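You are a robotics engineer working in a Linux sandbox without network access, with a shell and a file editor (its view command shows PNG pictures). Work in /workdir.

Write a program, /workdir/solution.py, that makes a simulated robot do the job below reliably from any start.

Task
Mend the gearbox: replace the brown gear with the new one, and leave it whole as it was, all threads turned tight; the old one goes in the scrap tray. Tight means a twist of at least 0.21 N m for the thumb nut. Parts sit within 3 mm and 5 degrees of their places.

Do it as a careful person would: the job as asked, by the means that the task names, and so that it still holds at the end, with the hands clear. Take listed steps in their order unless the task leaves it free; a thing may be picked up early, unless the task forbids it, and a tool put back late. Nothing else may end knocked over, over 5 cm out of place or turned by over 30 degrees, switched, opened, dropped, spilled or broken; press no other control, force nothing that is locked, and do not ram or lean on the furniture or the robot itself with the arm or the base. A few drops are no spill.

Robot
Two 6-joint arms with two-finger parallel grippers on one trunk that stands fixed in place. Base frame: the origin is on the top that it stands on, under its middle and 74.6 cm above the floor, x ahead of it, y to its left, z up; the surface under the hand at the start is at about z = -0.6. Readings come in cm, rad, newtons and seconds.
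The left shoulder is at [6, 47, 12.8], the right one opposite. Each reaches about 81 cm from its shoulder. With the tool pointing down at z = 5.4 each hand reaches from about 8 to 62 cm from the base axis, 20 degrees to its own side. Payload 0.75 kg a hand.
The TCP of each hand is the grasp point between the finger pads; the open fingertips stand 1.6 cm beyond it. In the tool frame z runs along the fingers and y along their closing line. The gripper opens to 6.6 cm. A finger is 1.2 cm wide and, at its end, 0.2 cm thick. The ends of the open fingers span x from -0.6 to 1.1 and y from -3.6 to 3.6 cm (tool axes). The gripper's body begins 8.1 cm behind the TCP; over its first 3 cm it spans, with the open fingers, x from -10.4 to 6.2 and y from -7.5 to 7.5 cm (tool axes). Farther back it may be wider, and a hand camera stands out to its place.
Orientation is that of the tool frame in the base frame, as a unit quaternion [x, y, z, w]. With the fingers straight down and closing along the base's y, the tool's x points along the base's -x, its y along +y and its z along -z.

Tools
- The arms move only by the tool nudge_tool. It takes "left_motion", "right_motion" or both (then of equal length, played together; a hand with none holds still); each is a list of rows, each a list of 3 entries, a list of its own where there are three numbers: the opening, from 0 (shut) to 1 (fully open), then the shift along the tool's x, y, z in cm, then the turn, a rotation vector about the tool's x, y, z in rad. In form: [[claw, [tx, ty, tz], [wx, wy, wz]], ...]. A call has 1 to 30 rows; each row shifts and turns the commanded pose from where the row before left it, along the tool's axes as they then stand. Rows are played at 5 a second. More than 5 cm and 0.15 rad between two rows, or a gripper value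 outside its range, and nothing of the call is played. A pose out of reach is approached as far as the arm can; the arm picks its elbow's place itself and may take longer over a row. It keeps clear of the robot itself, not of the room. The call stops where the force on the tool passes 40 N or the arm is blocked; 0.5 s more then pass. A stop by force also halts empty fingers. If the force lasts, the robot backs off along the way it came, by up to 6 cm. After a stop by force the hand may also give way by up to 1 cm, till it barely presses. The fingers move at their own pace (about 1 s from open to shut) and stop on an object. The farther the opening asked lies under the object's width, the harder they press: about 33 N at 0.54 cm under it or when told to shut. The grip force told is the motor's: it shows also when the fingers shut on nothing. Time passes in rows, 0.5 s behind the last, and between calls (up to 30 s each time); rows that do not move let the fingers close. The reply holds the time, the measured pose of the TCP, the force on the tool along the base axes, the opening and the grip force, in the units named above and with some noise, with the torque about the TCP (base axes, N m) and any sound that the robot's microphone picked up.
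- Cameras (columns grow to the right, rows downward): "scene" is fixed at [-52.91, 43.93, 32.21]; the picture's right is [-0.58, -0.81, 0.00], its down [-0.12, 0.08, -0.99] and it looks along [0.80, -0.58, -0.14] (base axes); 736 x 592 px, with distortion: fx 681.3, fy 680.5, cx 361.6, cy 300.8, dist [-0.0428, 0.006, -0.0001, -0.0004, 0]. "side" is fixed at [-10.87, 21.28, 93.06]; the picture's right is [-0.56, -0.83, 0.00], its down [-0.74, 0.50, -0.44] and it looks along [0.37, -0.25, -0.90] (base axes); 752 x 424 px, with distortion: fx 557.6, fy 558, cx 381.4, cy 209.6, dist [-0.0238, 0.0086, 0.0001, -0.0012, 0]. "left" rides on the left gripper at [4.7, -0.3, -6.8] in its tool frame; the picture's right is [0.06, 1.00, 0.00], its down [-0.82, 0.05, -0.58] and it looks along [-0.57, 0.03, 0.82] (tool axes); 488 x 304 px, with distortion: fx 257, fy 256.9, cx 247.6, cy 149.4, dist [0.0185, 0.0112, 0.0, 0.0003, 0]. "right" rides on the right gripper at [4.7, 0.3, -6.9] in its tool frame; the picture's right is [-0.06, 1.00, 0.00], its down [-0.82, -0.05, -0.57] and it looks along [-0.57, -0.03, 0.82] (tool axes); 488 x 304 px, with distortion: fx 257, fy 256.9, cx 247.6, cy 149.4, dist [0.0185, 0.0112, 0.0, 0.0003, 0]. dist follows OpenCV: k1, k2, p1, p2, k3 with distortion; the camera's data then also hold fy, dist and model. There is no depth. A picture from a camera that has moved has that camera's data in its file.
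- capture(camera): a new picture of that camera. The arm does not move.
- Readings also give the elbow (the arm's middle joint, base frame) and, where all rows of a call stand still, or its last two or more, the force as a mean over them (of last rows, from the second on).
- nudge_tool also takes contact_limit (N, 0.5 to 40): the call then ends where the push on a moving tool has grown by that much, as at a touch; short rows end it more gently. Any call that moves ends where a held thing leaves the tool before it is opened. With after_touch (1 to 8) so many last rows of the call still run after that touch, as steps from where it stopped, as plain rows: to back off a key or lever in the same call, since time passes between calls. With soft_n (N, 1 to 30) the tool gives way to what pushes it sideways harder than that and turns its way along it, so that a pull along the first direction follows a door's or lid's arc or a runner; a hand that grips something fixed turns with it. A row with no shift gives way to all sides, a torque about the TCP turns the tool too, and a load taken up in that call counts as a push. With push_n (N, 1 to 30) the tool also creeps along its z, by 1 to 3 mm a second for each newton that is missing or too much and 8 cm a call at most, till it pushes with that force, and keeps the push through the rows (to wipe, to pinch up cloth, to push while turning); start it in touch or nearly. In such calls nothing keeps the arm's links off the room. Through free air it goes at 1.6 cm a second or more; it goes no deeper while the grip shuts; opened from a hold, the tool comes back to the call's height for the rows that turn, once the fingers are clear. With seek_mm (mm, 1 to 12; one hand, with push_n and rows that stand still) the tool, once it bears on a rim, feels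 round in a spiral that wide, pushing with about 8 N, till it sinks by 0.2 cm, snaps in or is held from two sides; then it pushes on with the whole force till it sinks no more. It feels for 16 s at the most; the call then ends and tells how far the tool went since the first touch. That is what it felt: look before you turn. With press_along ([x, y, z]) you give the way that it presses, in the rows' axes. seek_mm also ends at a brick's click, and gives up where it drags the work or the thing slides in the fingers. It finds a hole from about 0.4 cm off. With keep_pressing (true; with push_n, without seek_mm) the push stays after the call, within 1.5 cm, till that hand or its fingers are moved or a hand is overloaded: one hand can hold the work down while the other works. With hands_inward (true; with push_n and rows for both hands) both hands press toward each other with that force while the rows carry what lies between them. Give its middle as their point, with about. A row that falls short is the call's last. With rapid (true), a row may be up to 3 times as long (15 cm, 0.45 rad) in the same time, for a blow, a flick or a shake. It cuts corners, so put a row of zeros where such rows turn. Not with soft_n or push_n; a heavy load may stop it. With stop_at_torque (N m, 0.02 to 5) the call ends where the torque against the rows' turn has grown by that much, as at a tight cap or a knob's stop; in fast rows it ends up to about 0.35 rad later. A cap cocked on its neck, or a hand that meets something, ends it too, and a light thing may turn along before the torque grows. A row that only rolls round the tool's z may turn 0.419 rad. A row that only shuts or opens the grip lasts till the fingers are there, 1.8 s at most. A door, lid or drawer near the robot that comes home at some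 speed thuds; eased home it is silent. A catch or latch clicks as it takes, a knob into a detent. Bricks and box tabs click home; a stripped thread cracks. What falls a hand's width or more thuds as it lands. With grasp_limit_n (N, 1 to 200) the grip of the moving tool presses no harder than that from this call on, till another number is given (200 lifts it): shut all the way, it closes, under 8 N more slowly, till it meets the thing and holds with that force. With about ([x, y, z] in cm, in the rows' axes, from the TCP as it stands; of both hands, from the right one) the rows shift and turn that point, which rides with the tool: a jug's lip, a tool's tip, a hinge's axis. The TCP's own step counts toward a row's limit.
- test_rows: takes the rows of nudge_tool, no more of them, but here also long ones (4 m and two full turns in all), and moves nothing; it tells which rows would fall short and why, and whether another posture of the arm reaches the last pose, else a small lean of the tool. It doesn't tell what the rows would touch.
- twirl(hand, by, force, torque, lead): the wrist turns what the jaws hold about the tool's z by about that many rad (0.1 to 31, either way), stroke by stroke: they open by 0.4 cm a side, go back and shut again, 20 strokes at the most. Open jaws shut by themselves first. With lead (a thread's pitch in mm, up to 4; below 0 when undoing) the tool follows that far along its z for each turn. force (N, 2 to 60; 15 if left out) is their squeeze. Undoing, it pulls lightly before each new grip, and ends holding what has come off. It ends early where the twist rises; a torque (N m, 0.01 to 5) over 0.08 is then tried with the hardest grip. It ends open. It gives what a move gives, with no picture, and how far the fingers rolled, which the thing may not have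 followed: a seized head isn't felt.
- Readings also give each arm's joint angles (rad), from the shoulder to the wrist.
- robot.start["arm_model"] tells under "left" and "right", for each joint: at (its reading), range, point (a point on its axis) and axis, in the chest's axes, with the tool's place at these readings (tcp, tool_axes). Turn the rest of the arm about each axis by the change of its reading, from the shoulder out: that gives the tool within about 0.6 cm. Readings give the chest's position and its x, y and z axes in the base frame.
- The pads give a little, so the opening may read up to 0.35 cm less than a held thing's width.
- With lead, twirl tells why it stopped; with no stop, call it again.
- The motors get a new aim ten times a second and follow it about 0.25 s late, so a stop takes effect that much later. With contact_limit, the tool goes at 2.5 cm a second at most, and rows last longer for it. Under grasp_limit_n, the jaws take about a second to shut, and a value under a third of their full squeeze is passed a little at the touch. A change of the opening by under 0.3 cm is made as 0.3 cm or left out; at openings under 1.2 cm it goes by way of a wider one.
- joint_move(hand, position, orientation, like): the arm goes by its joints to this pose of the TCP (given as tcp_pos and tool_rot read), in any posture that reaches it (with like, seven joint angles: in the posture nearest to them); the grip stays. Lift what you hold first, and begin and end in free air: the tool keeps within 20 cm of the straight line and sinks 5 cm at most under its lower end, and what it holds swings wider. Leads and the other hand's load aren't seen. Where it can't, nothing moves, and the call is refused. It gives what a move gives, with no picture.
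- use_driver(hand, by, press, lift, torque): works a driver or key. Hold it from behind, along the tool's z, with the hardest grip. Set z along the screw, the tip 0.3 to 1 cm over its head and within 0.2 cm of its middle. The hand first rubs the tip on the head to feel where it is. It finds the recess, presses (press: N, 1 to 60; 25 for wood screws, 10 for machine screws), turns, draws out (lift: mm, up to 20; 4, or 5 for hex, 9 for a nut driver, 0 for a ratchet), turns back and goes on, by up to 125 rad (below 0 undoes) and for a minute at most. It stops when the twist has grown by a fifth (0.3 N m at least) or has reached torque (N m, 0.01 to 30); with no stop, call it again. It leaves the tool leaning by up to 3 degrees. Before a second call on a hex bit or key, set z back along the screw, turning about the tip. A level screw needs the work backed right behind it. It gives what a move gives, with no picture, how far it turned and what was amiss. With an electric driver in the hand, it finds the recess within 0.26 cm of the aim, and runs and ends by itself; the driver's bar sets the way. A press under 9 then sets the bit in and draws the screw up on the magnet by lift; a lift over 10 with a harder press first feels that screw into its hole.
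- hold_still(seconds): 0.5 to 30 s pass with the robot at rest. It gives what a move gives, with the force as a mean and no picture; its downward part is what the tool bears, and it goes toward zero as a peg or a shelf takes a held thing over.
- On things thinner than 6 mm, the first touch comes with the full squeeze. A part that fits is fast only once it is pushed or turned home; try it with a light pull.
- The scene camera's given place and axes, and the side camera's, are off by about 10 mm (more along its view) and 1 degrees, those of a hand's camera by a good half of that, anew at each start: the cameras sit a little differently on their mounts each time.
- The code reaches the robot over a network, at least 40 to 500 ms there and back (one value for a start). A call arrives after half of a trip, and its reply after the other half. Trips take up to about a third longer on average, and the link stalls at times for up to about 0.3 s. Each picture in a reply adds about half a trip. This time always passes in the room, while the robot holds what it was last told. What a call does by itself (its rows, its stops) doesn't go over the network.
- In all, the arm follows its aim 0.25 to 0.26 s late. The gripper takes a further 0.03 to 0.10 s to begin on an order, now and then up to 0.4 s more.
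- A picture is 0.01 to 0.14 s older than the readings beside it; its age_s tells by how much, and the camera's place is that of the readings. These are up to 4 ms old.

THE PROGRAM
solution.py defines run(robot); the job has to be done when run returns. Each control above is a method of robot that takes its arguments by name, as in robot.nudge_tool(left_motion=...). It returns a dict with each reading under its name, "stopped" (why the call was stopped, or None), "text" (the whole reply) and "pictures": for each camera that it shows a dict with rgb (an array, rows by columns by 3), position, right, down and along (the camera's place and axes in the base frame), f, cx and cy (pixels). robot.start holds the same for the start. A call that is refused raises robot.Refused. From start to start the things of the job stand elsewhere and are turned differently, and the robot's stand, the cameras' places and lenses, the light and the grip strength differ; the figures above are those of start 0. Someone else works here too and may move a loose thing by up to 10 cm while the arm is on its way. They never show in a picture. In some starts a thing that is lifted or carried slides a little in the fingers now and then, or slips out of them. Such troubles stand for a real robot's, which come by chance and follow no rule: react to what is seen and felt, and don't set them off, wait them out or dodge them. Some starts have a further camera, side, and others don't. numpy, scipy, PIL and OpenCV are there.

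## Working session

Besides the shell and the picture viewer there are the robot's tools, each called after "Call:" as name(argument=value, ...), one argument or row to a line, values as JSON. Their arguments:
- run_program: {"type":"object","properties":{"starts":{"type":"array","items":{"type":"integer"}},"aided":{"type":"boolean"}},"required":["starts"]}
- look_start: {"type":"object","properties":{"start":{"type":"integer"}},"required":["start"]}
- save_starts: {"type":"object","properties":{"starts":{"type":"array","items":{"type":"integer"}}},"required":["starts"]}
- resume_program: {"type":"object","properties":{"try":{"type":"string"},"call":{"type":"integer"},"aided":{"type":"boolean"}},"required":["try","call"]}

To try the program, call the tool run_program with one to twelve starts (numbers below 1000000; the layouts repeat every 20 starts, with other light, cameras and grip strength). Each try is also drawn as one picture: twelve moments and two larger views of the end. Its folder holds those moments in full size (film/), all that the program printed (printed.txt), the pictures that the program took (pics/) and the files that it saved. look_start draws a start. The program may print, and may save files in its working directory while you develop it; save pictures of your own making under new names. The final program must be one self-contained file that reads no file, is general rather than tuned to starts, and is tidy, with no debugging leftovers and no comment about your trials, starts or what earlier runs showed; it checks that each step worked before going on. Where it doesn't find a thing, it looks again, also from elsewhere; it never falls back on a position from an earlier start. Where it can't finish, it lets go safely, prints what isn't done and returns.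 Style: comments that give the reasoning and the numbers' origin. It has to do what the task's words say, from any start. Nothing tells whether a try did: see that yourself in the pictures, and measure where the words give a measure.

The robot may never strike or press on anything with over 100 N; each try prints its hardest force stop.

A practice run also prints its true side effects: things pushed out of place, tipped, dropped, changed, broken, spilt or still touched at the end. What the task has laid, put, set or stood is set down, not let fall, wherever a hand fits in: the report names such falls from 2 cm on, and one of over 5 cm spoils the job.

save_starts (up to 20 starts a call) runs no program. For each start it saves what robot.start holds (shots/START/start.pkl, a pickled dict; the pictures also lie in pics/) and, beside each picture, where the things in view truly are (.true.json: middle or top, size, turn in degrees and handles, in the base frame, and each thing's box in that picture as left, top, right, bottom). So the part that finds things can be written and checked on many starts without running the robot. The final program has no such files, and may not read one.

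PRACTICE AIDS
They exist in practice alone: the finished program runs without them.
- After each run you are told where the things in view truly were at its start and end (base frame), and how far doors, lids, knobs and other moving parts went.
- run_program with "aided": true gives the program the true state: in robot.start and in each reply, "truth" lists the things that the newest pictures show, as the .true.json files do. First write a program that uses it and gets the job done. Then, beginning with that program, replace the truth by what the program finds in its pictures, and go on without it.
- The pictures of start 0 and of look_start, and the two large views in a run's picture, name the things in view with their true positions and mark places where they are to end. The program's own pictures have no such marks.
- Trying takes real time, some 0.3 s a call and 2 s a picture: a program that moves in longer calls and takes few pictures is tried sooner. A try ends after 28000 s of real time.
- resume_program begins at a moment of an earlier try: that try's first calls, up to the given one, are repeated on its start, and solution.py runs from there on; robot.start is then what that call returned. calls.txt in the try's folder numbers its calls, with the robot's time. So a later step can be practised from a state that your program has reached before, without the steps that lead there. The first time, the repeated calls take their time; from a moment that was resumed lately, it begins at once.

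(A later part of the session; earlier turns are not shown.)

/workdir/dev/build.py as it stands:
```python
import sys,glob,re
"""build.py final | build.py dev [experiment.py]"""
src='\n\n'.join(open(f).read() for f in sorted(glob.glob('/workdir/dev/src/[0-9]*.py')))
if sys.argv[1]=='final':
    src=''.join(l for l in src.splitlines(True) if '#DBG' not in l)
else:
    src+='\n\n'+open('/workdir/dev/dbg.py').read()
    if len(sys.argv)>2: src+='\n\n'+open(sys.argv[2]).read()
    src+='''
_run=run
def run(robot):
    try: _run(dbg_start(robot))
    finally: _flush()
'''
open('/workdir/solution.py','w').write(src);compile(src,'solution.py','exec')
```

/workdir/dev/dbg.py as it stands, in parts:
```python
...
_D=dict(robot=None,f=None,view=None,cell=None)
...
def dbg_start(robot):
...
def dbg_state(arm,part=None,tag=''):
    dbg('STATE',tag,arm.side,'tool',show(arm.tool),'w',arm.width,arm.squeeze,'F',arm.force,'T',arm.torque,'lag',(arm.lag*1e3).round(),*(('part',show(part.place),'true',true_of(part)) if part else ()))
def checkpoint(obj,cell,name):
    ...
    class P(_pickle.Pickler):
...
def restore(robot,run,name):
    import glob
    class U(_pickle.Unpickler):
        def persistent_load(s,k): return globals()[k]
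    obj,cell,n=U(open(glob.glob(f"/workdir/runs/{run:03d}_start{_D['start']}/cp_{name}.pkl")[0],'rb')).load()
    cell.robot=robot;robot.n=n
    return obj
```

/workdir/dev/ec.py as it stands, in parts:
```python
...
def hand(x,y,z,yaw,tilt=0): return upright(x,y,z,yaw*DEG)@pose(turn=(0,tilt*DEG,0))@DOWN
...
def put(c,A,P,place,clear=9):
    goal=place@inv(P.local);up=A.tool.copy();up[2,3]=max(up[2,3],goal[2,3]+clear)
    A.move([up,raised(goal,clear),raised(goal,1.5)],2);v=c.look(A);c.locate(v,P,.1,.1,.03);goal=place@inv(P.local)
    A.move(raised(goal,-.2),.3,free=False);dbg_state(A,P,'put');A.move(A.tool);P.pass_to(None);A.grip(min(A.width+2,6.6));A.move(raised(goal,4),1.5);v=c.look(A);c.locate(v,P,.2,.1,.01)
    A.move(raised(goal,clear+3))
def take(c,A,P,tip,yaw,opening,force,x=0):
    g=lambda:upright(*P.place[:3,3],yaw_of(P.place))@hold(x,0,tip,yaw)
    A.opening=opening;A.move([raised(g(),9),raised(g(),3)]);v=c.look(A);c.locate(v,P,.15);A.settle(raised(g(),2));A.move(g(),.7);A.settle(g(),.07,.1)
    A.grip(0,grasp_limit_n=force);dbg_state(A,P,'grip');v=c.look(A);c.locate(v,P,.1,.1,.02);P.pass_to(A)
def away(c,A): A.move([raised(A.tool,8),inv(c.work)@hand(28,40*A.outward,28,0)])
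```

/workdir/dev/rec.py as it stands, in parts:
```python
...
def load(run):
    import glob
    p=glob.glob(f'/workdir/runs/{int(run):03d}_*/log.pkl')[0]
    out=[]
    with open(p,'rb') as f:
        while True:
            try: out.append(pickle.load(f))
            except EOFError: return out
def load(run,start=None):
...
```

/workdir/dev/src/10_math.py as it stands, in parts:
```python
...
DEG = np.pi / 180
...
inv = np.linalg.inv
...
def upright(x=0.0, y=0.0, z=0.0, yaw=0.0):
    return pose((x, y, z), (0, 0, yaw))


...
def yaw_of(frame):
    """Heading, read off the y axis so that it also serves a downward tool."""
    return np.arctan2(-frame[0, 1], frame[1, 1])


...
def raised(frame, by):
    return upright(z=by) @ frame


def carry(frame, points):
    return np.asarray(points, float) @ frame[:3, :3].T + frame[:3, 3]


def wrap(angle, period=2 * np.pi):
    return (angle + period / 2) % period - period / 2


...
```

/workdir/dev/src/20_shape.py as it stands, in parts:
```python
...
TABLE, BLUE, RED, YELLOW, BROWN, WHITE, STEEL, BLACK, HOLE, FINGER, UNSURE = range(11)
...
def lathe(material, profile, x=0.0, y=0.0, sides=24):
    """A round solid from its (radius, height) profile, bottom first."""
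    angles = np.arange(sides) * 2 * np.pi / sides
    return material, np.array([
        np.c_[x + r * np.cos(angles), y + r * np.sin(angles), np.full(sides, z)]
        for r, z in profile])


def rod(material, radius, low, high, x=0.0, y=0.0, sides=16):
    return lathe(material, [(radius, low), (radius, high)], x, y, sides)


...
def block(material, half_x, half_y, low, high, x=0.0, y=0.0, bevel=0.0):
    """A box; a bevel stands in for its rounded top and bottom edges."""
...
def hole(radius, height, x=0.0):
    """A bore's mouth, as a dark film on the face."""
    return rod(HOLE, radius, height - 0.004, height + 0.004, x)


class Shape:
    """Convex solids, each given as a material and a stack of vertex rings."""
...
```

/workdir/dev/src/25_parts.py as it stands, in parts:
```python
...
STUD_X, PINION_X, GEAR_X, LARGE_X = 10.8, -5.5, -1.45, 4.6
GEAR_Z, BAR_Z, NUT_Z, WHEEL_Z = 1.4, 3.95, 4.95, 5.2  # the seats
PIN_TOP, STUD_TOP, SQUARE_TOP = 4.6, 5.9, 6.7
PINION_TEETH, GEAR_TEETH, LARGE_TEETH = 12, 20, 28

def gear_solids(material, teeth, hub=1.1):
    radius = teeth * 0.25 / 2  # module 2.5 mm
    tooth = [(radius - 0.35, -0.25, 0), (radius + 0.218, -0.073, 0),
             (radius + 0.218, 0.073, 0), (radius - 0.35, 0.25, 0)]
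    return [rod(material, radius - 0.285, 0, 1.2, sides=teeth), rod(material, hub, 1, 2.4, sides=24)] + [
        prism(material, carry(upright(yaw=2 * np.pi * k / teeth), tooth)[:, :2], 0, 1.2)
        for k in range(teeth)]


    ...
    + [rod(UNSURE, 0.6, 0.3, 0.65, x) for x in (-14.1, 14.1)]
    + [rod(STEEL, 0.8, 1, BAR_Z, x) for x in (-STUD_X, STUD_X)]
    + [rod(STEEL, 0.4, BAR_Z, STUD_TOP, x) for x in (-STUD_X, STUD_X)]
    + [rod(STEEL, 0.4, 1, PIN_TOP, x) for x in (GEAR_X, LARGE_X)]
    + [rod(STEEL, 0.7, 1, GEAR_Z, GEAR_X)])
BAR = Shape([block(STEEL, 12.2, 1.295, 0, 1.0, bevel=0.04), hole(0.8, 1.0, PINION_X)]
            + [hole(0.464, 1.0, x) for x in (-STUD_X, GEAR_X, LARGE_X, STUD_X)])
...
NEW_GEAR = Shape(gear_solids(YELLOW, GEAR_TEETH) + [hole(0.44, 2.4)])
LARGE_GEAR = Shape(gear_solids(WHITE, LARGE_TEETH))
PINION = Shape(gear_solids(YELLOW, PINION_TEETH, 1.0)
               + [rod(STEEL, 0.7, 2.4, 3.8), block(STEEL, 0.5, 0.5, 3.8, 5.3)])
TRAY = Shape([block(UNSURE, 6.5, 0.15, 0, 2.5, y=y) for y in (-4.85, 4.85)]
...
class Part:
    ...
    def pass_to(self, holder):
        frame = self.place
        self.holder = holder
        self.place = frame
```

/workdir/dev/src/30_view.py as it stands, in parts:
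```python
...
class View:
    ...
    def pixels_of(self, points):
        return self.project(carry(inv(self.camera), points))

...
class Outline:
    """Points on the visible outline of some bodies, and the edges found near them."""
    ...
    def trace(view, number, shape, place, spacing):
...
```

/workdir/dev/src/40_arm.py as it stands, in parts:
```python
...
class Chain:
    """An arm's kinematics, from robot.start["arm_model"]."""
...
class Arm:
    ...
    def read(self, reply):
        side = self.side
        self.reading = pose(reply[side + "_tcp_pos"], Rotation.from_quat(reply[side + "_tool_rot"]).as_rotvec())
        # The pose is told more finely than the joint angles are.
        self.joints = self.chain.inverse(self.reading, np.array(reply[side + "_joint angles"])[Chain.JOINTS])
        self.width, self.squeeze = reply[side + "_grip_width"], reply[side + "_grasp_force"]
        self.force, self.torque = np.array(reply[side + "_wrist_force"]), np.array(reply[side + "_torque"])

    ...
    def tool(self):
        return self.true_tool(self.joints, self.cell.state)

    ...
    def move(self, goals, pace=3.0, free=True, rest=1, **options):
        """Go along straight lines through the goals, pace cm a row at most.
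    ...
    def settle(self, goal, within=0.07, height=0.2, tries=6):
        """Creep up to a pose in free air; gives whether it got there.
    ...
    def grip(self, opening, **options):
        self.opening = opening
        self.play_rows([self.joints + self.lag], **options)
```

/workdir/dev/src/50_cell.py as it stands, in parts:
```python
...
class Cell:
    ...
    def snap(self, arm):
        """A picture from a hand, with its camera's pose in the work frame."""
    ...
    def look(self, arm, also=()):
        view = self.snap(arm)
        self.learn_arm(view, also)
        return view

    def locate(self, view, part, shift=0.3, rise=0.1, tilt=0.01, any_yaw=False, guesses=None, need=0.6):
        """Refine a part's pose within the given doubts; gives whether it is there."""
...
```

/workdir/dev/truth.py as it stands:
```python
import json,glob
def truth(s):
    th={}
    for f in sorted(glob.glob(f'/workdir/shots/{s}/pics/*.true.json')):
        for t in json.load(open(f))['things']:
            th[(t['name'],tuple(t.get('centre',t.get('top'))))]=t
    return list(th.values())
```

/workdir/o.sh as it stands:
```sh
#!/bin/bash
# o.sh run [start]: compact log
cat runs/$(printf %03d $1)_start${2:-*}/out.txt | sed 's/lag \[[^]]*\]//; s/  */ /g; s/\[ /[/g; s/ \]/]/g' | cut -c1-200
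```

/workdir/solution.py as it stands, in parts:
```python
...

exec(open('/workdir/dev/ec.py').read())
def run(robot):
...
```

View /workdir/v/s.png

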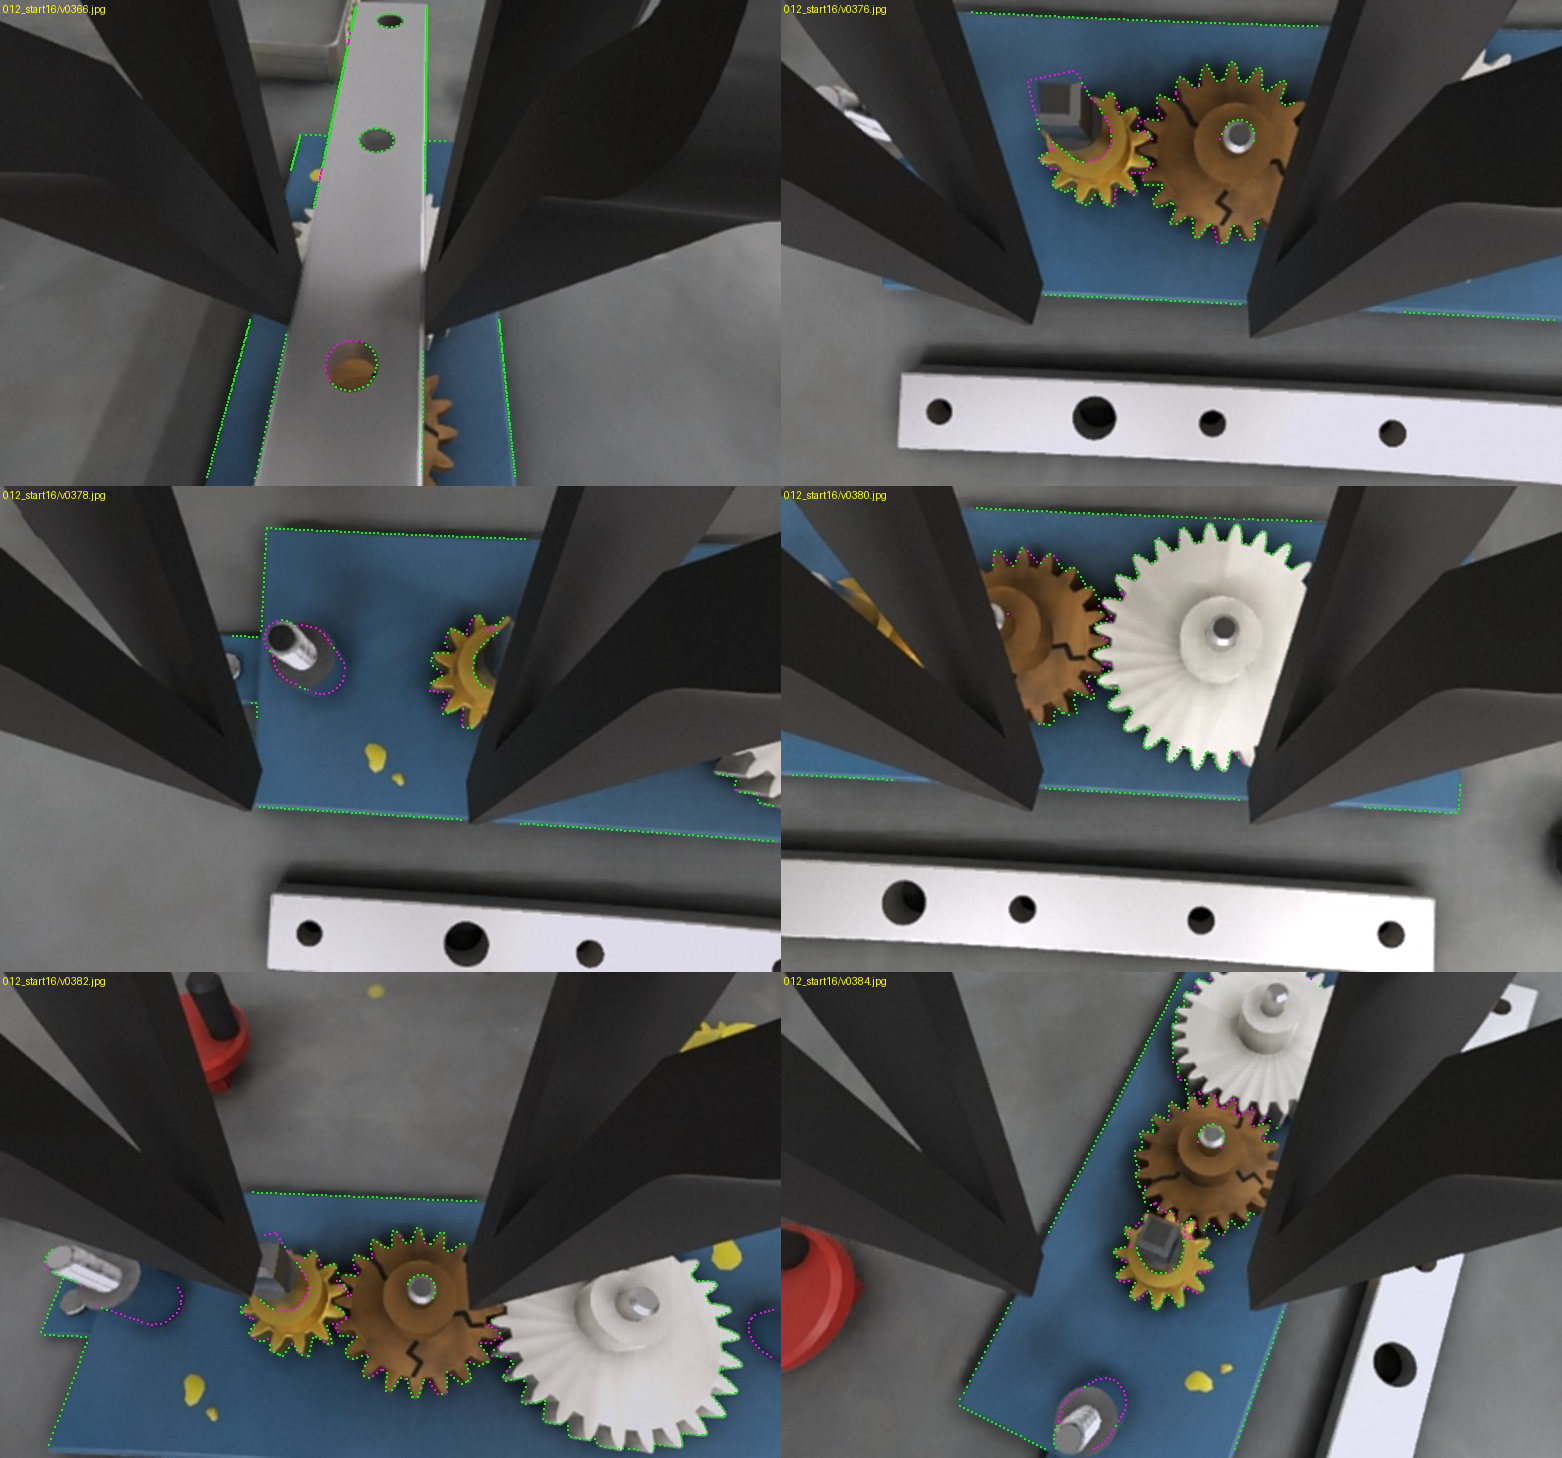

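```bash
cd /workdir/dev && cat lib.py && cat > off.py <<'E'
"""offline replay helpers"""
import sys,os,glob,pickle
sys.path.insert(0,'/workdir/dev')
_src='\n\n'.join(open(f).read() for f in sorted(glob.glob('/workdir/dev/src/[0-9]*.py')))
exec(compile(_src,'src','exec'));exec(open('/workdir/dev/dbg.py').read())
from rec import load
VERBOSE=[False]
def dbg(*a):
    if VERBOSE[0]: print(*[round(float(x),3) if isinstance(x,(float,np.floating)) else x for x in a])
def dbg_view(v): pass
class Fake:
    Refused=KeyError
    def __init__(s,run,start):
        s.log=load(run,start);s.start=s.log[0][2];s.truth=s.start.get('truth')
        total=len(open(glob.glob(f'/workdir/runs/{run:03d}_start{start}/calls.txt')[0]).read().strip().splitlines())
        s.base=total-(len(s.log)-1);s.n=s.base
    def __getattr__(s,name):
        def call(**k):
            s.n+=1;n,_,r=s.log[s.n-s.base];assert n==name,(s.n,n,name)
            if r.get('truth'): s.truth=r['truth']
            return r
        return call
def open_run(run,start):
    rb=Fake(run,start);d=f'/tmp/x_start{start}';os.makedirs(d,exist_ok=True);cwd=os.getcwd();os.chdir(d);dbg_start(rb);os.chdir(cwd);_D['robot']=rb;return rb
def view_at(c,arm,n,learn=True):
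    rb=c.robot;k=n-1
    while rb.log[k-rb.base][0] in('capture','test_rows'): k-=1
    rb.n=k-1;c.call(rb.log[k-rb.base][0]);rb.n=n-1
    return c.look(arm) if learn else c.snap(arm)
def crop(v,centre,half,shapes,size=400):
    p=v.pixels_of([centre])[0];r=half*v.focal[0]/carry(inv(v.camera),centre)[2];s=size/2/r
    M=np.array([[s,0,size/2-s*p[0]],[0,s,size/2-s*p[1]]])
    im=cv2.warpAffine(np.clip(v.rgb*110,0,255).astype(np.uint8),M,(size,size),flags=cv2.INTER_CUBIC)
    for shape,place in shapes:
        px=Outline.trace(v,0,shape,inv(v.camera)@place,1.5)[3]
        for q in px@M[:,:2].T+M[:,2]: cv2.circle(im,tuple(np.round(q).astype(int)),1,(0,255,0),-1)
    return im
def tile(ims,cols,f='/workdir/v/s.png'):
    h=max(i.shape[0] for i in ims);w=max(i.shape[1] for i in ims);rows=-(-len(ims)//cols);o=np.zeros((rows*h,cols*w,3),np.uint8)
    for k,i in enumerate(ims): o[k//cols*h:k//cols*h+i.shape[0],k%cols*w:k%cols*w+i.shape[1]]=i
    cv2.imwrite(f,o[...,::-1])
E
cat > m1.py <<'E'
exec(open('/workdir/dev/off.py').read())
rb=open_run(12,16);c=restore(rb,12,'bar');A=c.arms[0]
V={n:view_at(c,A,n) for n in (376,378,380,382,384,386)}
I=np.eye(4)
stud=Shape([rod(BLUE,.85,1,3.95,-10.8),lathe(STEEL,[(.4,3.95),(.4,5.75),(.3,5.95)],-10.8)])
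pin=Shape([lathe(STEEL,[(.4,3.8),(.4,4.6),(.25,4.85)],x) for x in(-1.45,4.6)])
sq=Shape([rod(YELLOW,1.0,2.6,3.8,-5.5),rod(STEEL,.7,3.8,5.2,-5.5),block(STEEL,.5,.5,5.2,6.4,-5.5),block(STEEL,.35,.35,6.68,6.7,-5.5)])
ims=[crop(V[n],(-10.8,0,4),2.2,[(stud,I)]) for n in(378,382,384,386)]
ims+=[crop(V[n],(x,0,4.2),1.5,[(pin,I)]) for n,x in((382,4.6),(384,4.6),(376,-1.45))]+[crop(V[380],carry(c.bar.place,(-5.5,0,1)),1.5,[(BAR,c.bar.place)])]
ims+=[crop(V[n],(-5.5,0,4.5),2.2,[(sq,I)]) for n in(376,382,384,386)]
tile(ims,4)
E
python3 m1.py
```

```text
import glob,sys,os
sys.path.insert(0,'/workdir/dev')
for _f in sorted(glob.glob('/workdir/dev/src/[1-9]*.py')): exec(compile(open(_f).read(),_f,'exec'))
from rec import load
np.set_printoptions(precision=2,suppress=True,linewidth=200)
def draw(view,ols,scale=2,text=''):
    im=np.clip(view.rgb*95,0,255).astype(np.uint8); im=cv2.resize(im,None,fx=scale,fy=scale,interpolation=cv2.INTER_CUBIC)
    for o in ols:
        for p,f,w in zip(o.pixels,o.found,o.weights):
            a=tuple(np.round((p+.5)*scale-.5).astype(int).tolist());b=tuple(np.round((f+.5)*scale-.5).astype(int).tolist())
            if w>0: cv2.line(im,a,b,(255,0,255),1)
            cv2.circle(im,a,1,(0,255,0) if w>0 else (255,128,0),-1)
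    cv2.putText(im,text,(4,14),0,.5,(255,255,0),1)
    return im
def tile(ims,cols,out='/workdir/v/s.png'):
    ims=list(ims)
    while len(ims)%cols: ims.append(np.zeros_like(ims[0]))
    cv2.imwrite(out,np.vstack([np.hstack(ims[i:i+cols]) for i in range(0,len(ims),cols)])[...,::-1])
def tr(r,name):
    return [t for t in r['truth'] if t['name']==name]
def true_box(r):
    n=sorted([np.array(t['centre']) for t in tr(r,'thumb nut')],key=lambda c:-c[1]);c=(n[0]+n[1])/2;u=n[1]-n[0]
    return upright(c[0],c[1],c[2]-5.8,np.arctan2(u[1],u[0]))
```

View /workdir/v/s.png

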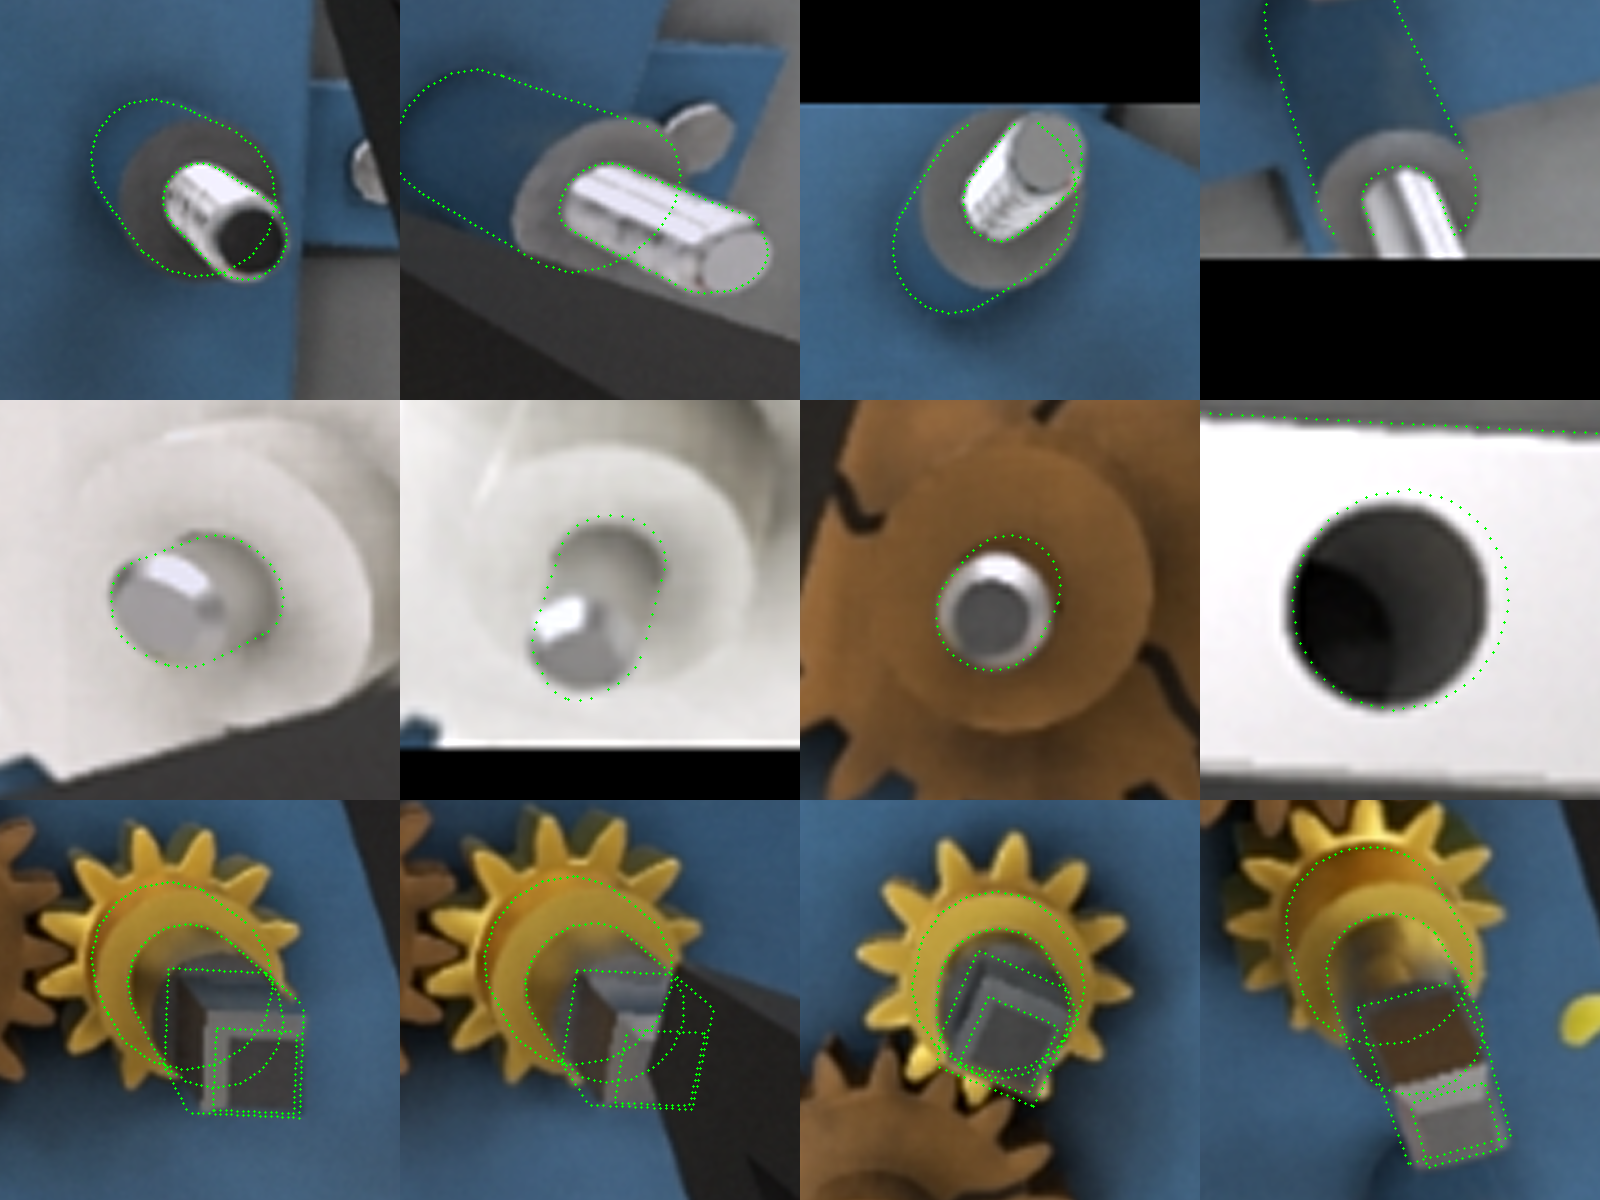

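```bash
cd /workdir/dev && python3 - <<'E'
p='src/25_parts.py';s=open(p).read()
s=s.replace("PIN_TOP, STUD_TOP, SQUARE_TOP = 4.6, 5.9, 6.7","PIN_TOP, STUD_TOP, SQUARE_TOP = 4.8, 5.95, 6.7")
s=s.replace("def gear_solids(material, teeth, hub=1.1):","def gear_solids(material, teeth, hub=1.1, phase=0.0):")
s=s.replace("2 * np.pi * k / teeth), tooth","2 * np.pi * (k + phase) / teeth), tooth")
s=s.replace("rod(STEEL, 0.8, 1, BAR_Z, x)","rod(UNSURE, 0.87, 1, BAR_Z, x)")
s=s.replace("rod(STEEL, 0.4, BAR_Z, STUD_TOP, x)","lathe(STEEL, [(0.4, BAR_Z), (0.4, STUD_TOP - 0.13), (0.3, STUD_TOP)], x)")
s=s.replace("rod(STEEL, 0.4, 1, PIN_TOP, x)","rod(UNSURE, 0.4, 1, PIN_TOP, x)").replace("rod(STEEL, 0.7, 1, GEAR_Z, GEAR_X)","rod(UNSURE, 0.7, 1, GEAR_Z, GEAR_X)")
s=s.replace("hole(0.8, 1.0, PINION_X)","hole(0.76, 1.0, PINION_X)")
s=s.replace("gear_solids(WHITE, LARGE_TEETH)","gear_solids(WHITE, LARGE_TEETH, phase=0.5)")
s=s.replace("""Shape(gear_solids(YELLOW, PINION_TEETH, 1.0)
               + [rod(STEEL, 0.7, 2.4, 3.8), block(STEEL, 0.5, 0.5, 3.8, 5.3)])""","Shape(gear_solids(YELLOW, PINION_TEETH, 1.0, 0.5) + [rod(UNSURE, 0.72, 2.4, SQUARE_TOP - GEAR_Z)])")
open(p,'w').write(s)
E
cat >> ec.py <<'E'
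def insert(c,A,P,seat,entry,off=(0,0,0)):
    seat=upright(off[0],off[1])@seat@upright(yaw=off[2]*DEG)
    goal=lambda z:raised(seat,z-seat[2,3])@inv(P.local)
    up=A.tool.copy();up[2,3]=goal(8.5)[2,3]
    A.move([up,goal(8.5),goal(entry+1)],2);v=c.look(A);c.locate(v,P,.1,.1,.03);A.settle(goal(entry+.4),.05,.15);v=c.look(A);c.locate(v,P,.1,.1,.03);A.settle(goal(entry+.4),.05,.15);dbg_state(A,P,'above')
    stuck=0
    for k in range(16):
        z=P.place[2,3];A.move(goal(max(z-.6,seat[2,3]-.4)),.15,free=False);dbg_state(A,P,'down')
        if P.place[2,3]<seat[2,3]+.12: return True
        if P.place[2,3]>z-.15:
            stuck+=1;z=P.place[2,3];r=.1+.1*stuck
            if stuck>3: return False
            A.move([upright(r*np.cos(a),r*np.sin(a))@raised(seat,z-.4-seat[2,3])@upright(yaw=min(.5/P.shape.high[0],.1)*stuck*np.sin(a/2))@inv(P.local) for a in np.linspace(0,4*np.pi,25)]+[goal(z-.4)],.15,free=False);dbg_state(A,P,'wiggle')
def release(c,A,P):
    A.move(A.tool);P.pass_to(None);t=A.tool;A.grip(min(A.width+1.5,6.6));A.move(raised(t,3),1);v=c.look(A);c.locate(v,P,.1,.2,.01);A.move(raised(t,8))
E
cat > e1.py <<'E'
exec(open('/workdir/dev/ec.py').read())
def run(robot):
    c=restore(robot,12,'bar');away(c,c.arms[0]);A=c.arms[1];c.large.place=c.large.seat
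    c.new.local=upright(12,12);c.tray.local=upright(25,8)
    for p in (c.new,c.tray):
        t=[t for t in _D['T0'] if t['name']==p.name][0];q=carry(inv(_D['G']),t['centre']);p.local=upright(q[0],q[1],0,t['yaw']*DEG-yaw_of(_D['G']))
    A.move(hand(0,0,18,150));take(c,A,c.old,1.4,150,3.8,200);t=A.tool
    for dz in np.arange(.7,4.3,.7):
        A.move(raised(t,dz),.3,free=False);dbg_state(A,c.old,'pull')
    v=c.look(A)
    for p in (c.large,c.pinion): c.locate(v,p,.03,.02,.003,any_yaw=True)
    put(c,A,c.old,upright(*c.tray.place[:2,3],.4),8)
    A.move(hand(*c.new.place[:2,3],12,150));v=c.look(A);c.locate(v,c.new,.5,.3,any_yaw=True)
    c.new.place=c.new.place@upright(yaw=wrap(yaw_of(c.new.place),c.new.period)-yaw_of(c.new.place))
    take(c,A,c.new,1.4,150,3.8,200);A.move(raised(A.tool,8.5));checkpoint(c,c,'new')
    insert(c,A,c.new,c.new.seat,4.8);release(c,A,c.new);away(c,A)
    A=c.arms[0];A.move(hand(0,-9,15,0));take(c,A,c.bar,.2,0,4.6,200);A.move(raised(A.tool,8.5));checkpoint(c,c,'bar2')
    insert(c,A,c.bar,c.bar.seat,6.7);release(c,A,c.bar)
    take(c,A,c.wheel,1.5,0,6.6,200);A.move(raised(A.tool,8.5));checkpoint(c,c,'wheel')
    insert(c,A,c.wheel,c.wheel.seat,6.7);release(c,A,c.wheel)
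E
python3 build.py dev e1.py
```

```text
(no output)
```

Call:
resume_program(
  try="012_start16",
  call=374,
  aided=true,
)

```text
start 16: the program ran to its end; ended at 1107 s after 149 calls; force stops 0; side effects: none; picture: runs/013_start16/film.png
truly, at the start (base frame, cm): brass pinion middle [23.4, 7.4, 3.3], turned -80.0 degrees; large gear middle [25.2, -2.6, 1.8], turned -80.0 degrees; new gear middle [38.6, -8.2, 0.4], turned -161.0 degrees; bridge bar middle [24.4, 2.0, 3.7], turned -80.0 degrees; hand wheel middle [23.4, 7.4, 7.0], turned -80.0 degrees; thumb nut middle [22.5, 12.6, 5.0], turned -80.0 degrees; thumb nut middle [26.3, -8.7, 5.0], turned -80.0 degrees; brown gear middle [24.1, 3.4, 1.8], turned -80.0 degrees; scrap top [36.9, -21.4, -0.4], turned -81.0 degrees; scrap tray middle [36.9, -21.4, 0.5], turned -81.0 degrees; leaflet middle [58.1, 8.5, 12.5], turned -73.0 degrees
truly, at the end (base frame, cm): brass pinion middle [23.4, 7.4, 3.3], turned -83.0 degrees; large gear middle [25.2, -2.6, 1.8], turned -79.0 degrees; new gear middle [24.1, 3.4, 1.8], turned -150.0 degrees; bridge bar middle [24.4, 2.0, 3.7], turned -80.0 degrees; hand wheel middle [23.4, 7.4, 7.0], turned -80.0 degrees; thumb nut middle [25.8, 21.7, 0.1], turned 93.0 degrees; thumb nut middle [21.6, -16.6, 0.1], turned -125.0 degrees; brown gear middle [36.7, -21.4, 0.8], turned -80.0 degrees; scrap top [37.0, -21.4, -0.4], turned -81.0 degrees; leaflet middle [58.1, 8.5, 12.5], turned -73.0 degrees; scrap tray middle [37.0, -21.4, 0.5], turned -81.0 degrees
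```

```bash
cd /workdir; ./o.sh 13 | grep -v -e learn -e settle | sed 's/tool \[[^]]*\]//; s/T \[[^]]*\]//'
```

```text
[378] locate brown gear hits 149 share 0.81 [-1.43 -0. 1.37 -0.07 0.26] true [-1.46 -0.03 1.38 -0.12 0.]
[392] STATE grip right  w 2.02 32.5 F [-0.5 -0.1 -0.1]  part [-1.43 -0. 1.37 -0.07 0.26] true [-1.46 -0.03 1.38 0.88 0.]
[393] locate brown gear hits 113 share 0.75 [-1.39 -0.02 1.4 0.67 0.81] true [-1.46 -0.03 1.38 0.88 0.]
[394] STATE pull right  w 2.02 32.8 F [0. -1.2 -3.5]  part [-1.38 -0.02 1.69 0.7 0.75] true [-1.46 -0.03 1.68 0.88 0.]
[395] STATE pull right  w 2.02 33.0 F [2.2 2.6 -5.2]  part [-1.39 -0.04 1.97 0.72 0.79] true [-1.46 -0.03 1.98 0.88 0.]
[396] STATE pull right  w 2.02 33.0 F [-0.2 3.1 -4.6]  part [-1.38 -0.05 2.68 0.75 0.78] true [-1.46 -0.03 2.68 0.88 0.]
[397] STATE pull right  w 2.02 33.1 F [0.8 2.1 -5.2]  part [-1.38 -0.04 3.39 0.68 0.74] true [-1.46 -0.03 3.38 -0.12 0.]
[398] STATE pull right  w 2.01 32.6 F [0. 1.7 -3.7]  part [-1.36 -0.06 4.11 0.57 0.94] true [-1.46 -0.03 4.08 -0.12 0.]
[399] STATE pull right  w 2.01 32.8 F [0.3 -0.3 -2.9]  part [-1.22 -0.13 4.83 0.34 1.06] true [-1.27 -0.06 4.78 -0.12 1.]
[400] locate large gear hits 79 share 0.83 [4.63 -0.03 1.39 -0.14 0.02] true [4.64 0. 1.38 -0.12 0.]
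[400] locate pinion NOTHING
[402] locate brown gear hits 168 share 0.88 [24.96 8.1 1.86 -1.26 0.98] true [24.95 7.96 1.68 -1.12 1.] inhand [-0.38 0. -2.92 -149.92 0.84]
[403] STATE put right  w 2.0 32.9 F [-0.9 0.2 7.1]  part [25.18 8.14 0.52 -0.05 0.4] true [25.16 8.02 0.38 -1.12 0.]
[407] locate brown gear hits 171 share 0.88 [25.16 8.18 0.5 -0.67 0.08] true [25.16 8.02 0.38 -0.12 0.]
[410] locate new gear hits 113 share 0.73 [12.41 12.4 -0.04 -80.8 0.14] true [12.5 12.21 -0.02 -81.12 0.]
[412] locate new gear hits 175 share 0.82 [12.52 12.36 0.07 -8.89 0.15] true [12.5 12.21 -0.02 -81.12 0.]
[424] STATE grip right  w 2.08 33.1 F [0.2 2. 0.3]  part [12.52 12.36 0.07 -8.89 0.15] true [12.39 12.13 -0.02 -81.12 0.]
[425] locate new gear hits 145 share 0.75 [12.46 12.21 0.09 -9. 0.34] true [12.39 12.13 -0.02 -81.12 0.]
[426] CHECKPOINT new
[428] locate new gear hits 165 share 0.86 [-1.53 0.29 6.49 -0.43 0.98] true [-1.61 0.3 6.38 -72.12 1.] inhand [-0.34 0.01 -2.77 -150.09 0.56]
[435] locate new gear hits 158 share 0.85 [-1.53 0.03 5.06 0.05 0.31] true [-1.54 0.09 4.98 -72.12 0.] inhand [-0.34 0.01 -2.77 -150.07 0.58]
[441] STATE above right  w 2.08 33.2 F [2.3 5.9 -0.5]  part [-1.51 -0.03 5.32 0.22 0.33] true [-1.56 -0.01 5.28 -72.12 1.]
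[442] STATE down right  w 2.08 33.2 F [0.3 1.5 1.3]  part [-1.52 -0.06 4.99 0.05 0.29] true [-1.58 -0.11 4.88 -72.12 1.]
[443] STATE down right  w 2.08 32.8 F [1.1 2.4 1.8]  part [-1.5 -0.09 4.68 0.03 0.29] true [-1.58 -0.11 4.58 -72.12 1.]
[444] STATE down right  w 2.08 33.0 F [0.4 2.2 2.4]  part [-1.43 -0.01 4.4 0.02 0.46] true [-1.46 -0.03 4.28 -72.12 1.]
[445] STATE down right  w 2.08 32.8 F [-1.5 -3.8 0.9]  part [-1.43 -0. 4.27 0.01 0.46] true [-1.46 -0.03 4.18 -72.12 1.]
[446] STATE wiggle right  w 2.08 33.1 F [-1.7 -4.4 -0.6]  part [-1.36 -0.03 3.9 -0.24 0.13] true [-1.46 -0.03 3.78 -72.12 0.]
[447] STATE down right  w 2.08 32.8 F [1. 1.3 1.4]  part [-1.42 0.01 3.67 -0.16 0.24] true [-1.46 -0.03 3.58 -72.12 0.]
[448] STATE down right  w 2.08 32.9 F [0.1 1.9 3.3]  part [-1.41 -0.02 3.38 -0.17 0.31] true [-1.46 -0.03 3.28 -72.12 0.]
[449] STATE down right  w 2.08 32.9 F [0.5 -1.2 3.]  part [-1.41 -0. 3.28 -0.12 0.47] true [-1.46 -0.03 3.18 -72.12 0.]
[451] STATE wiggle right  w 2.08 33.5 F [-2.2 -8.3 -1.5]  part [-1.35 -0.02 3.03 -0.38 0.35] true [-1.46 -0.03 2.98 -72.12 0.]
[452] STATE down right  w 2.08 33.1 F [-0.2 -1.8 3.1]  part [-1.4 0. 3.03 -0.03 0.41] true [-1.46 -0.03 2.98 -72.12 1.]
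[454] STATE wiggle right  w 2.08 33.1 F [-2.3 -8.3 -0.7]  part [-1.4 -0.03 2.87 -0.51 0.63] true [-1.46 -0.03 2.78 -72.12 0.]
[455] STATE down right  w 2.08 32.9 F [-1.6 -6.6 -0.4]  part [-1.36 -0.01 2.74 -0. 0.48] true [-1.46 -0.03 2.68 -72.12 0.]
[459] locate new gear hits 30 share 0.20 [-1.38 -0.02 2.29 -5.18 0.27] true [-1.46 -0.03 1.38 -80.12 0.]
[464] locate bridge bar hits 434 share 1.00 [0.03 -8.92 0.02 0.03 0.19] true [0.1 -8.94 -0.02 -0.12 0.]
[475] STATE grip left  w 2.55 33.0 F [-1.1 5.3 -0.2]  part [0.03 -8.92 0.02 0.03 0.19] true [-0. -8.92 -0.02 -0.12 0.]
[476] locate bridge bar hits 352 share 0.95 [0.02 -8.93 0.05 -0.04 0.56] true [-0. -8.92 -0.02 -0.12 0.]
[477] CHECKPOINT bar2
[479] locate bridge bar hits 260 share 0.87 [0.08 0.1 8.38 0.28 0.76] true [0.08 0.1 8.28 -0.12 1.] inhand [-0.28 -0. -1.68 -0.19 0.61]
[483] locate bridge bar hits 226 share 0.80 [0.03 -0.01 7.02 -0.22 0.22] true [0.07 0. 6.88 -0.12 1.] inhand [-0.28 -0.01 -1.68 -0.2 0.51]
[483] STATE above left  w 2.55 32.5 F [2.2 -3.4 -1.2]  part [0.03 -0.01 7.02 -0.22 0.22] true [0.07 0. 6.88 -0.12 1.]
[484] STATE down left  w 2.55 32.7 F [0.7 0.8 -0.5]  part [-0.06 -0.04 6.57 -0.23 0.22] true [-0.05 -0.08 6.38 -0.12 0.]
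[485] STATE down left  w 2.55 32.8 F [0.4 1.2 0.3]  part [-0.01 -0.06 6.01 -0.3 0.17] true [-0.03 0.02 5.98 -0.12 0.]
[486] STATE down left  w 2.55 33.0 F [0.4 -1.4 1.3]  part [0.01 -0.02 5.58 -0.28 0.12] true [0.07 0. 5.58 -0.12 0.]
[487] STATE down left  w 2.55 33.1 F [0.8 -0.9 1.5]  part [-0.01 -0.09 5.12 -0.2 0.08] true [0.05 -0.1 5.08 -0.12 0.]
[488] STATE down left  w 2.55 32.6 F [-1.9 -0.8 -0.3]  part [0.03 -0.03 4.76 -0.25 0.02] true [0.07 0. 4.68 -0.12 0.]
[489] STATE down left  w 2.55 33.2 F [0.3 -0.9 0.3]  part [0.04 0. 4.26 -0.19 0.09] true [0.07 0. 4.18 -0.12 0.]
[490] STATE down left  w 2.55 33.4 F [0.6 -0.8 3.4]  part [0.04 -0.02 3.96 -0.1 0.32] true [0.07 0. 3.98 -0.12 0.]
[494] locate bridge bar hits 247 share 0.90 [-0.01 0.01 3.95 -0.07 0.28] true [-0.03 0.02 3.98 -0.12 0.]
[497] locate hand wheel hits 143 share 0.96 [-12.14 12. -0.05 0.04 0.17] true [-12.11 12.03 -0.02 -0.12 0.]
[500] STATE grip left  w 4.95 32.4 F [-0.8 -0.3 2.1]  part [-12.14 12. -0.05 0.04 0.17] true [-12.13 11.93 -0.02 -0.12 0.]
[501] locate hand wheel hits 166 share 0.93 [-12.14 11.93 -0.04 0.42 0.51] true [-12.13 11.93 -0.02 0.88 0.]
[502] CHECKPOINT wheel
[504] locate hand wheel hits 164 share 0.94 [-5.6 0.17 7.87 -0.03 0.67] true [-5.61 0.1 7.78 -0.12 1.] inhand [-0.25 0.01 -2.84 0.38 0.43]
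[509] locate hand wheel hits 161 share 0.91 [-5.54 -0.01 7.03 0.4 0.35] true [-5.52 -0.02 6.98 -0.12 0.] inhand [-0.25 0.01 -2.84 0.44 0.41]
[509] STATE above left  w 4.95 32.8 F [2.3 -7.8 -0.4]  part [-5.54 -0.01 7.03 0.4 0.35] true [-5.52 -0.02 6.98 -0.12 0.]
[510] STATE down left  w 4.95 33.1 F [0.4 -3.4 3.3]  part [-5.55 0.01 6.53 0.34 0.15] true [-5.52 -0.02 6.48 -0.12 1.]
[511] STATE down left  w 4.95 33.1 F [0. -1.5 8.8]  part [-5.45 0.02 6.53 0.23 0.53] true [-5.41 0.07 6.48 -0.12 1.]
[512] STATE wiggle left  w 4.95 33.3 F [2.6 -5.3 -1.5]  part [-5.61 -0.01 6.24 -0.3 0.26] true [-5.62 0. 6.18 -0.12 1.]
[513] STATE down left  w 4.95 33.3 F [-1. 3.1 -0.4]  part [-5.71 0.03 5.96 -0.19 0.11] true [-5.72 0.02 5.88 -0.12 1.]
[514] STATE down left  w 4.95 32.6 F [-0.3 1.8 2.7]  part [-5.46 0.05 5.95 -0.23 0.73] true [-5.41 0.07 5.88 -0.12 1.]
[516] STATE wiggle left  w 4.95 33.4 F [2.4 -6.1 -0.3]  part [-5.55 -0.05 5.57 -0.09 0.14] true [-5.52 -0.02 5.48 -0.12 1.]
[517] STATE down left  w 4.95 33.1 F [-0.1 0.1 1.7]  part [-5.49 -0.02 5.4 -0.15 0.51] true [-5.52 -0.02 5.28 -0.12 1.]
[518] STATE down left  w 4.95 33.0 F [-0.5 0.3 1.5]  part [-5.51 0.03 5.27 0.15 0.42] true [-5.51 0.08 5.18 -0.12 1.]
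[522] locate hand wheel hits 136 share 0.81 [-5.51 -0. 5.22 -0.15 0.41] true [-5.52 -0.02 5.18 -0.12 0.]
```

```bash
cd /workdir/dev && cat > m2.py <<'E'
exec(open('/workdir/dev/off.py').read())
from truth import truth
ims=[]
S=3.2
def P(x,y): return (int((62-y)*S),int((75-x)*S))
for s in range(20):
    im=np.full((int(90*S),int(124*S),3),235,np.uint8);T=truth(s)
    cv2.circle(im,P(0,0),int(5*S),(0,0,0),-1)
    for sy in(47,-47):
        cv2.rectangle(im,P(17,sy+10),P(-15,sy-10),(90,90,90),-1);cv2.circle(im,P(6,sy),int(56*S),(170,170,170),1)
    for t in T:
        col={'bridge bar':(0,0,255),'new gear':(220,180,0),'scrap tray':(100,100,100),'leaflet':(0,160,0),'hand wheel':(255,0,0),'thumb nut':(0,0,0),'brown gear':(140,80,0)}.get(t['name'])
        if not col: continue
        sz=t['size'][:2]
        if t['name']=='bridge bar': sz=(26,9.6)
        q=carry(upright(*t['centre'],t['yaw']*DEG),np.array([(1,1,0),(-1,1,0),(-1,-1,0),(1,-1,0)])*(sz[0]/2,sz[1]/2,0))
        cv2.polylines(im,[np.array([P(*p[:2]) for p in q])],True,col,2)
    cv2.putText(im,str(s),(5,20),0,.7,(0,0,0),2);im[0]=0;im[:,0]=0;ims.append(im)
tile(ims,4)
import pickle
st=pickle.load(open('/workdir/shots/0/start.pkl','rb'));ch=Chain(st,'left');print(ch.limits.T,ch.points,ch.home,ch.zero,ch.axes,sep='\n')
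E
python3 m2.py
```

```text
[[-3.05 -1.82  0.03 -3.05 -1.83 -3.05]
 [ 3.05  1.22  3.11  3.05  2.2   3.05]]
[[ 6.02 46.99  8.  ]
 [ 6.02 46.99 12.8 ]
 [12.45 39.27 41.69]
 [25.18 23.97 43.62]
 [31.55 16.32 44.59]
 [31.38 16.48 34.12]]
[[-1.    0.   -0.02 31.24]
 [ 0.    1.    0.01 16.62]
 [ 0.02  0.01 -1.   24.62]
 [ 0.    0.    0.    1.  ]]
[0.88 0.14 1.34 0.   1.69 0.87]
[[ 0.    0.   -1.  ]
 [ 0.77  0.64  0.  ]
 [ 0.77  0.64  0.  ]
 [-0.64  0.76 -0.1 ]
 [ 0.77  0.64 -0.  ]
 [ 0.02 -0.01  1.  ]]
```

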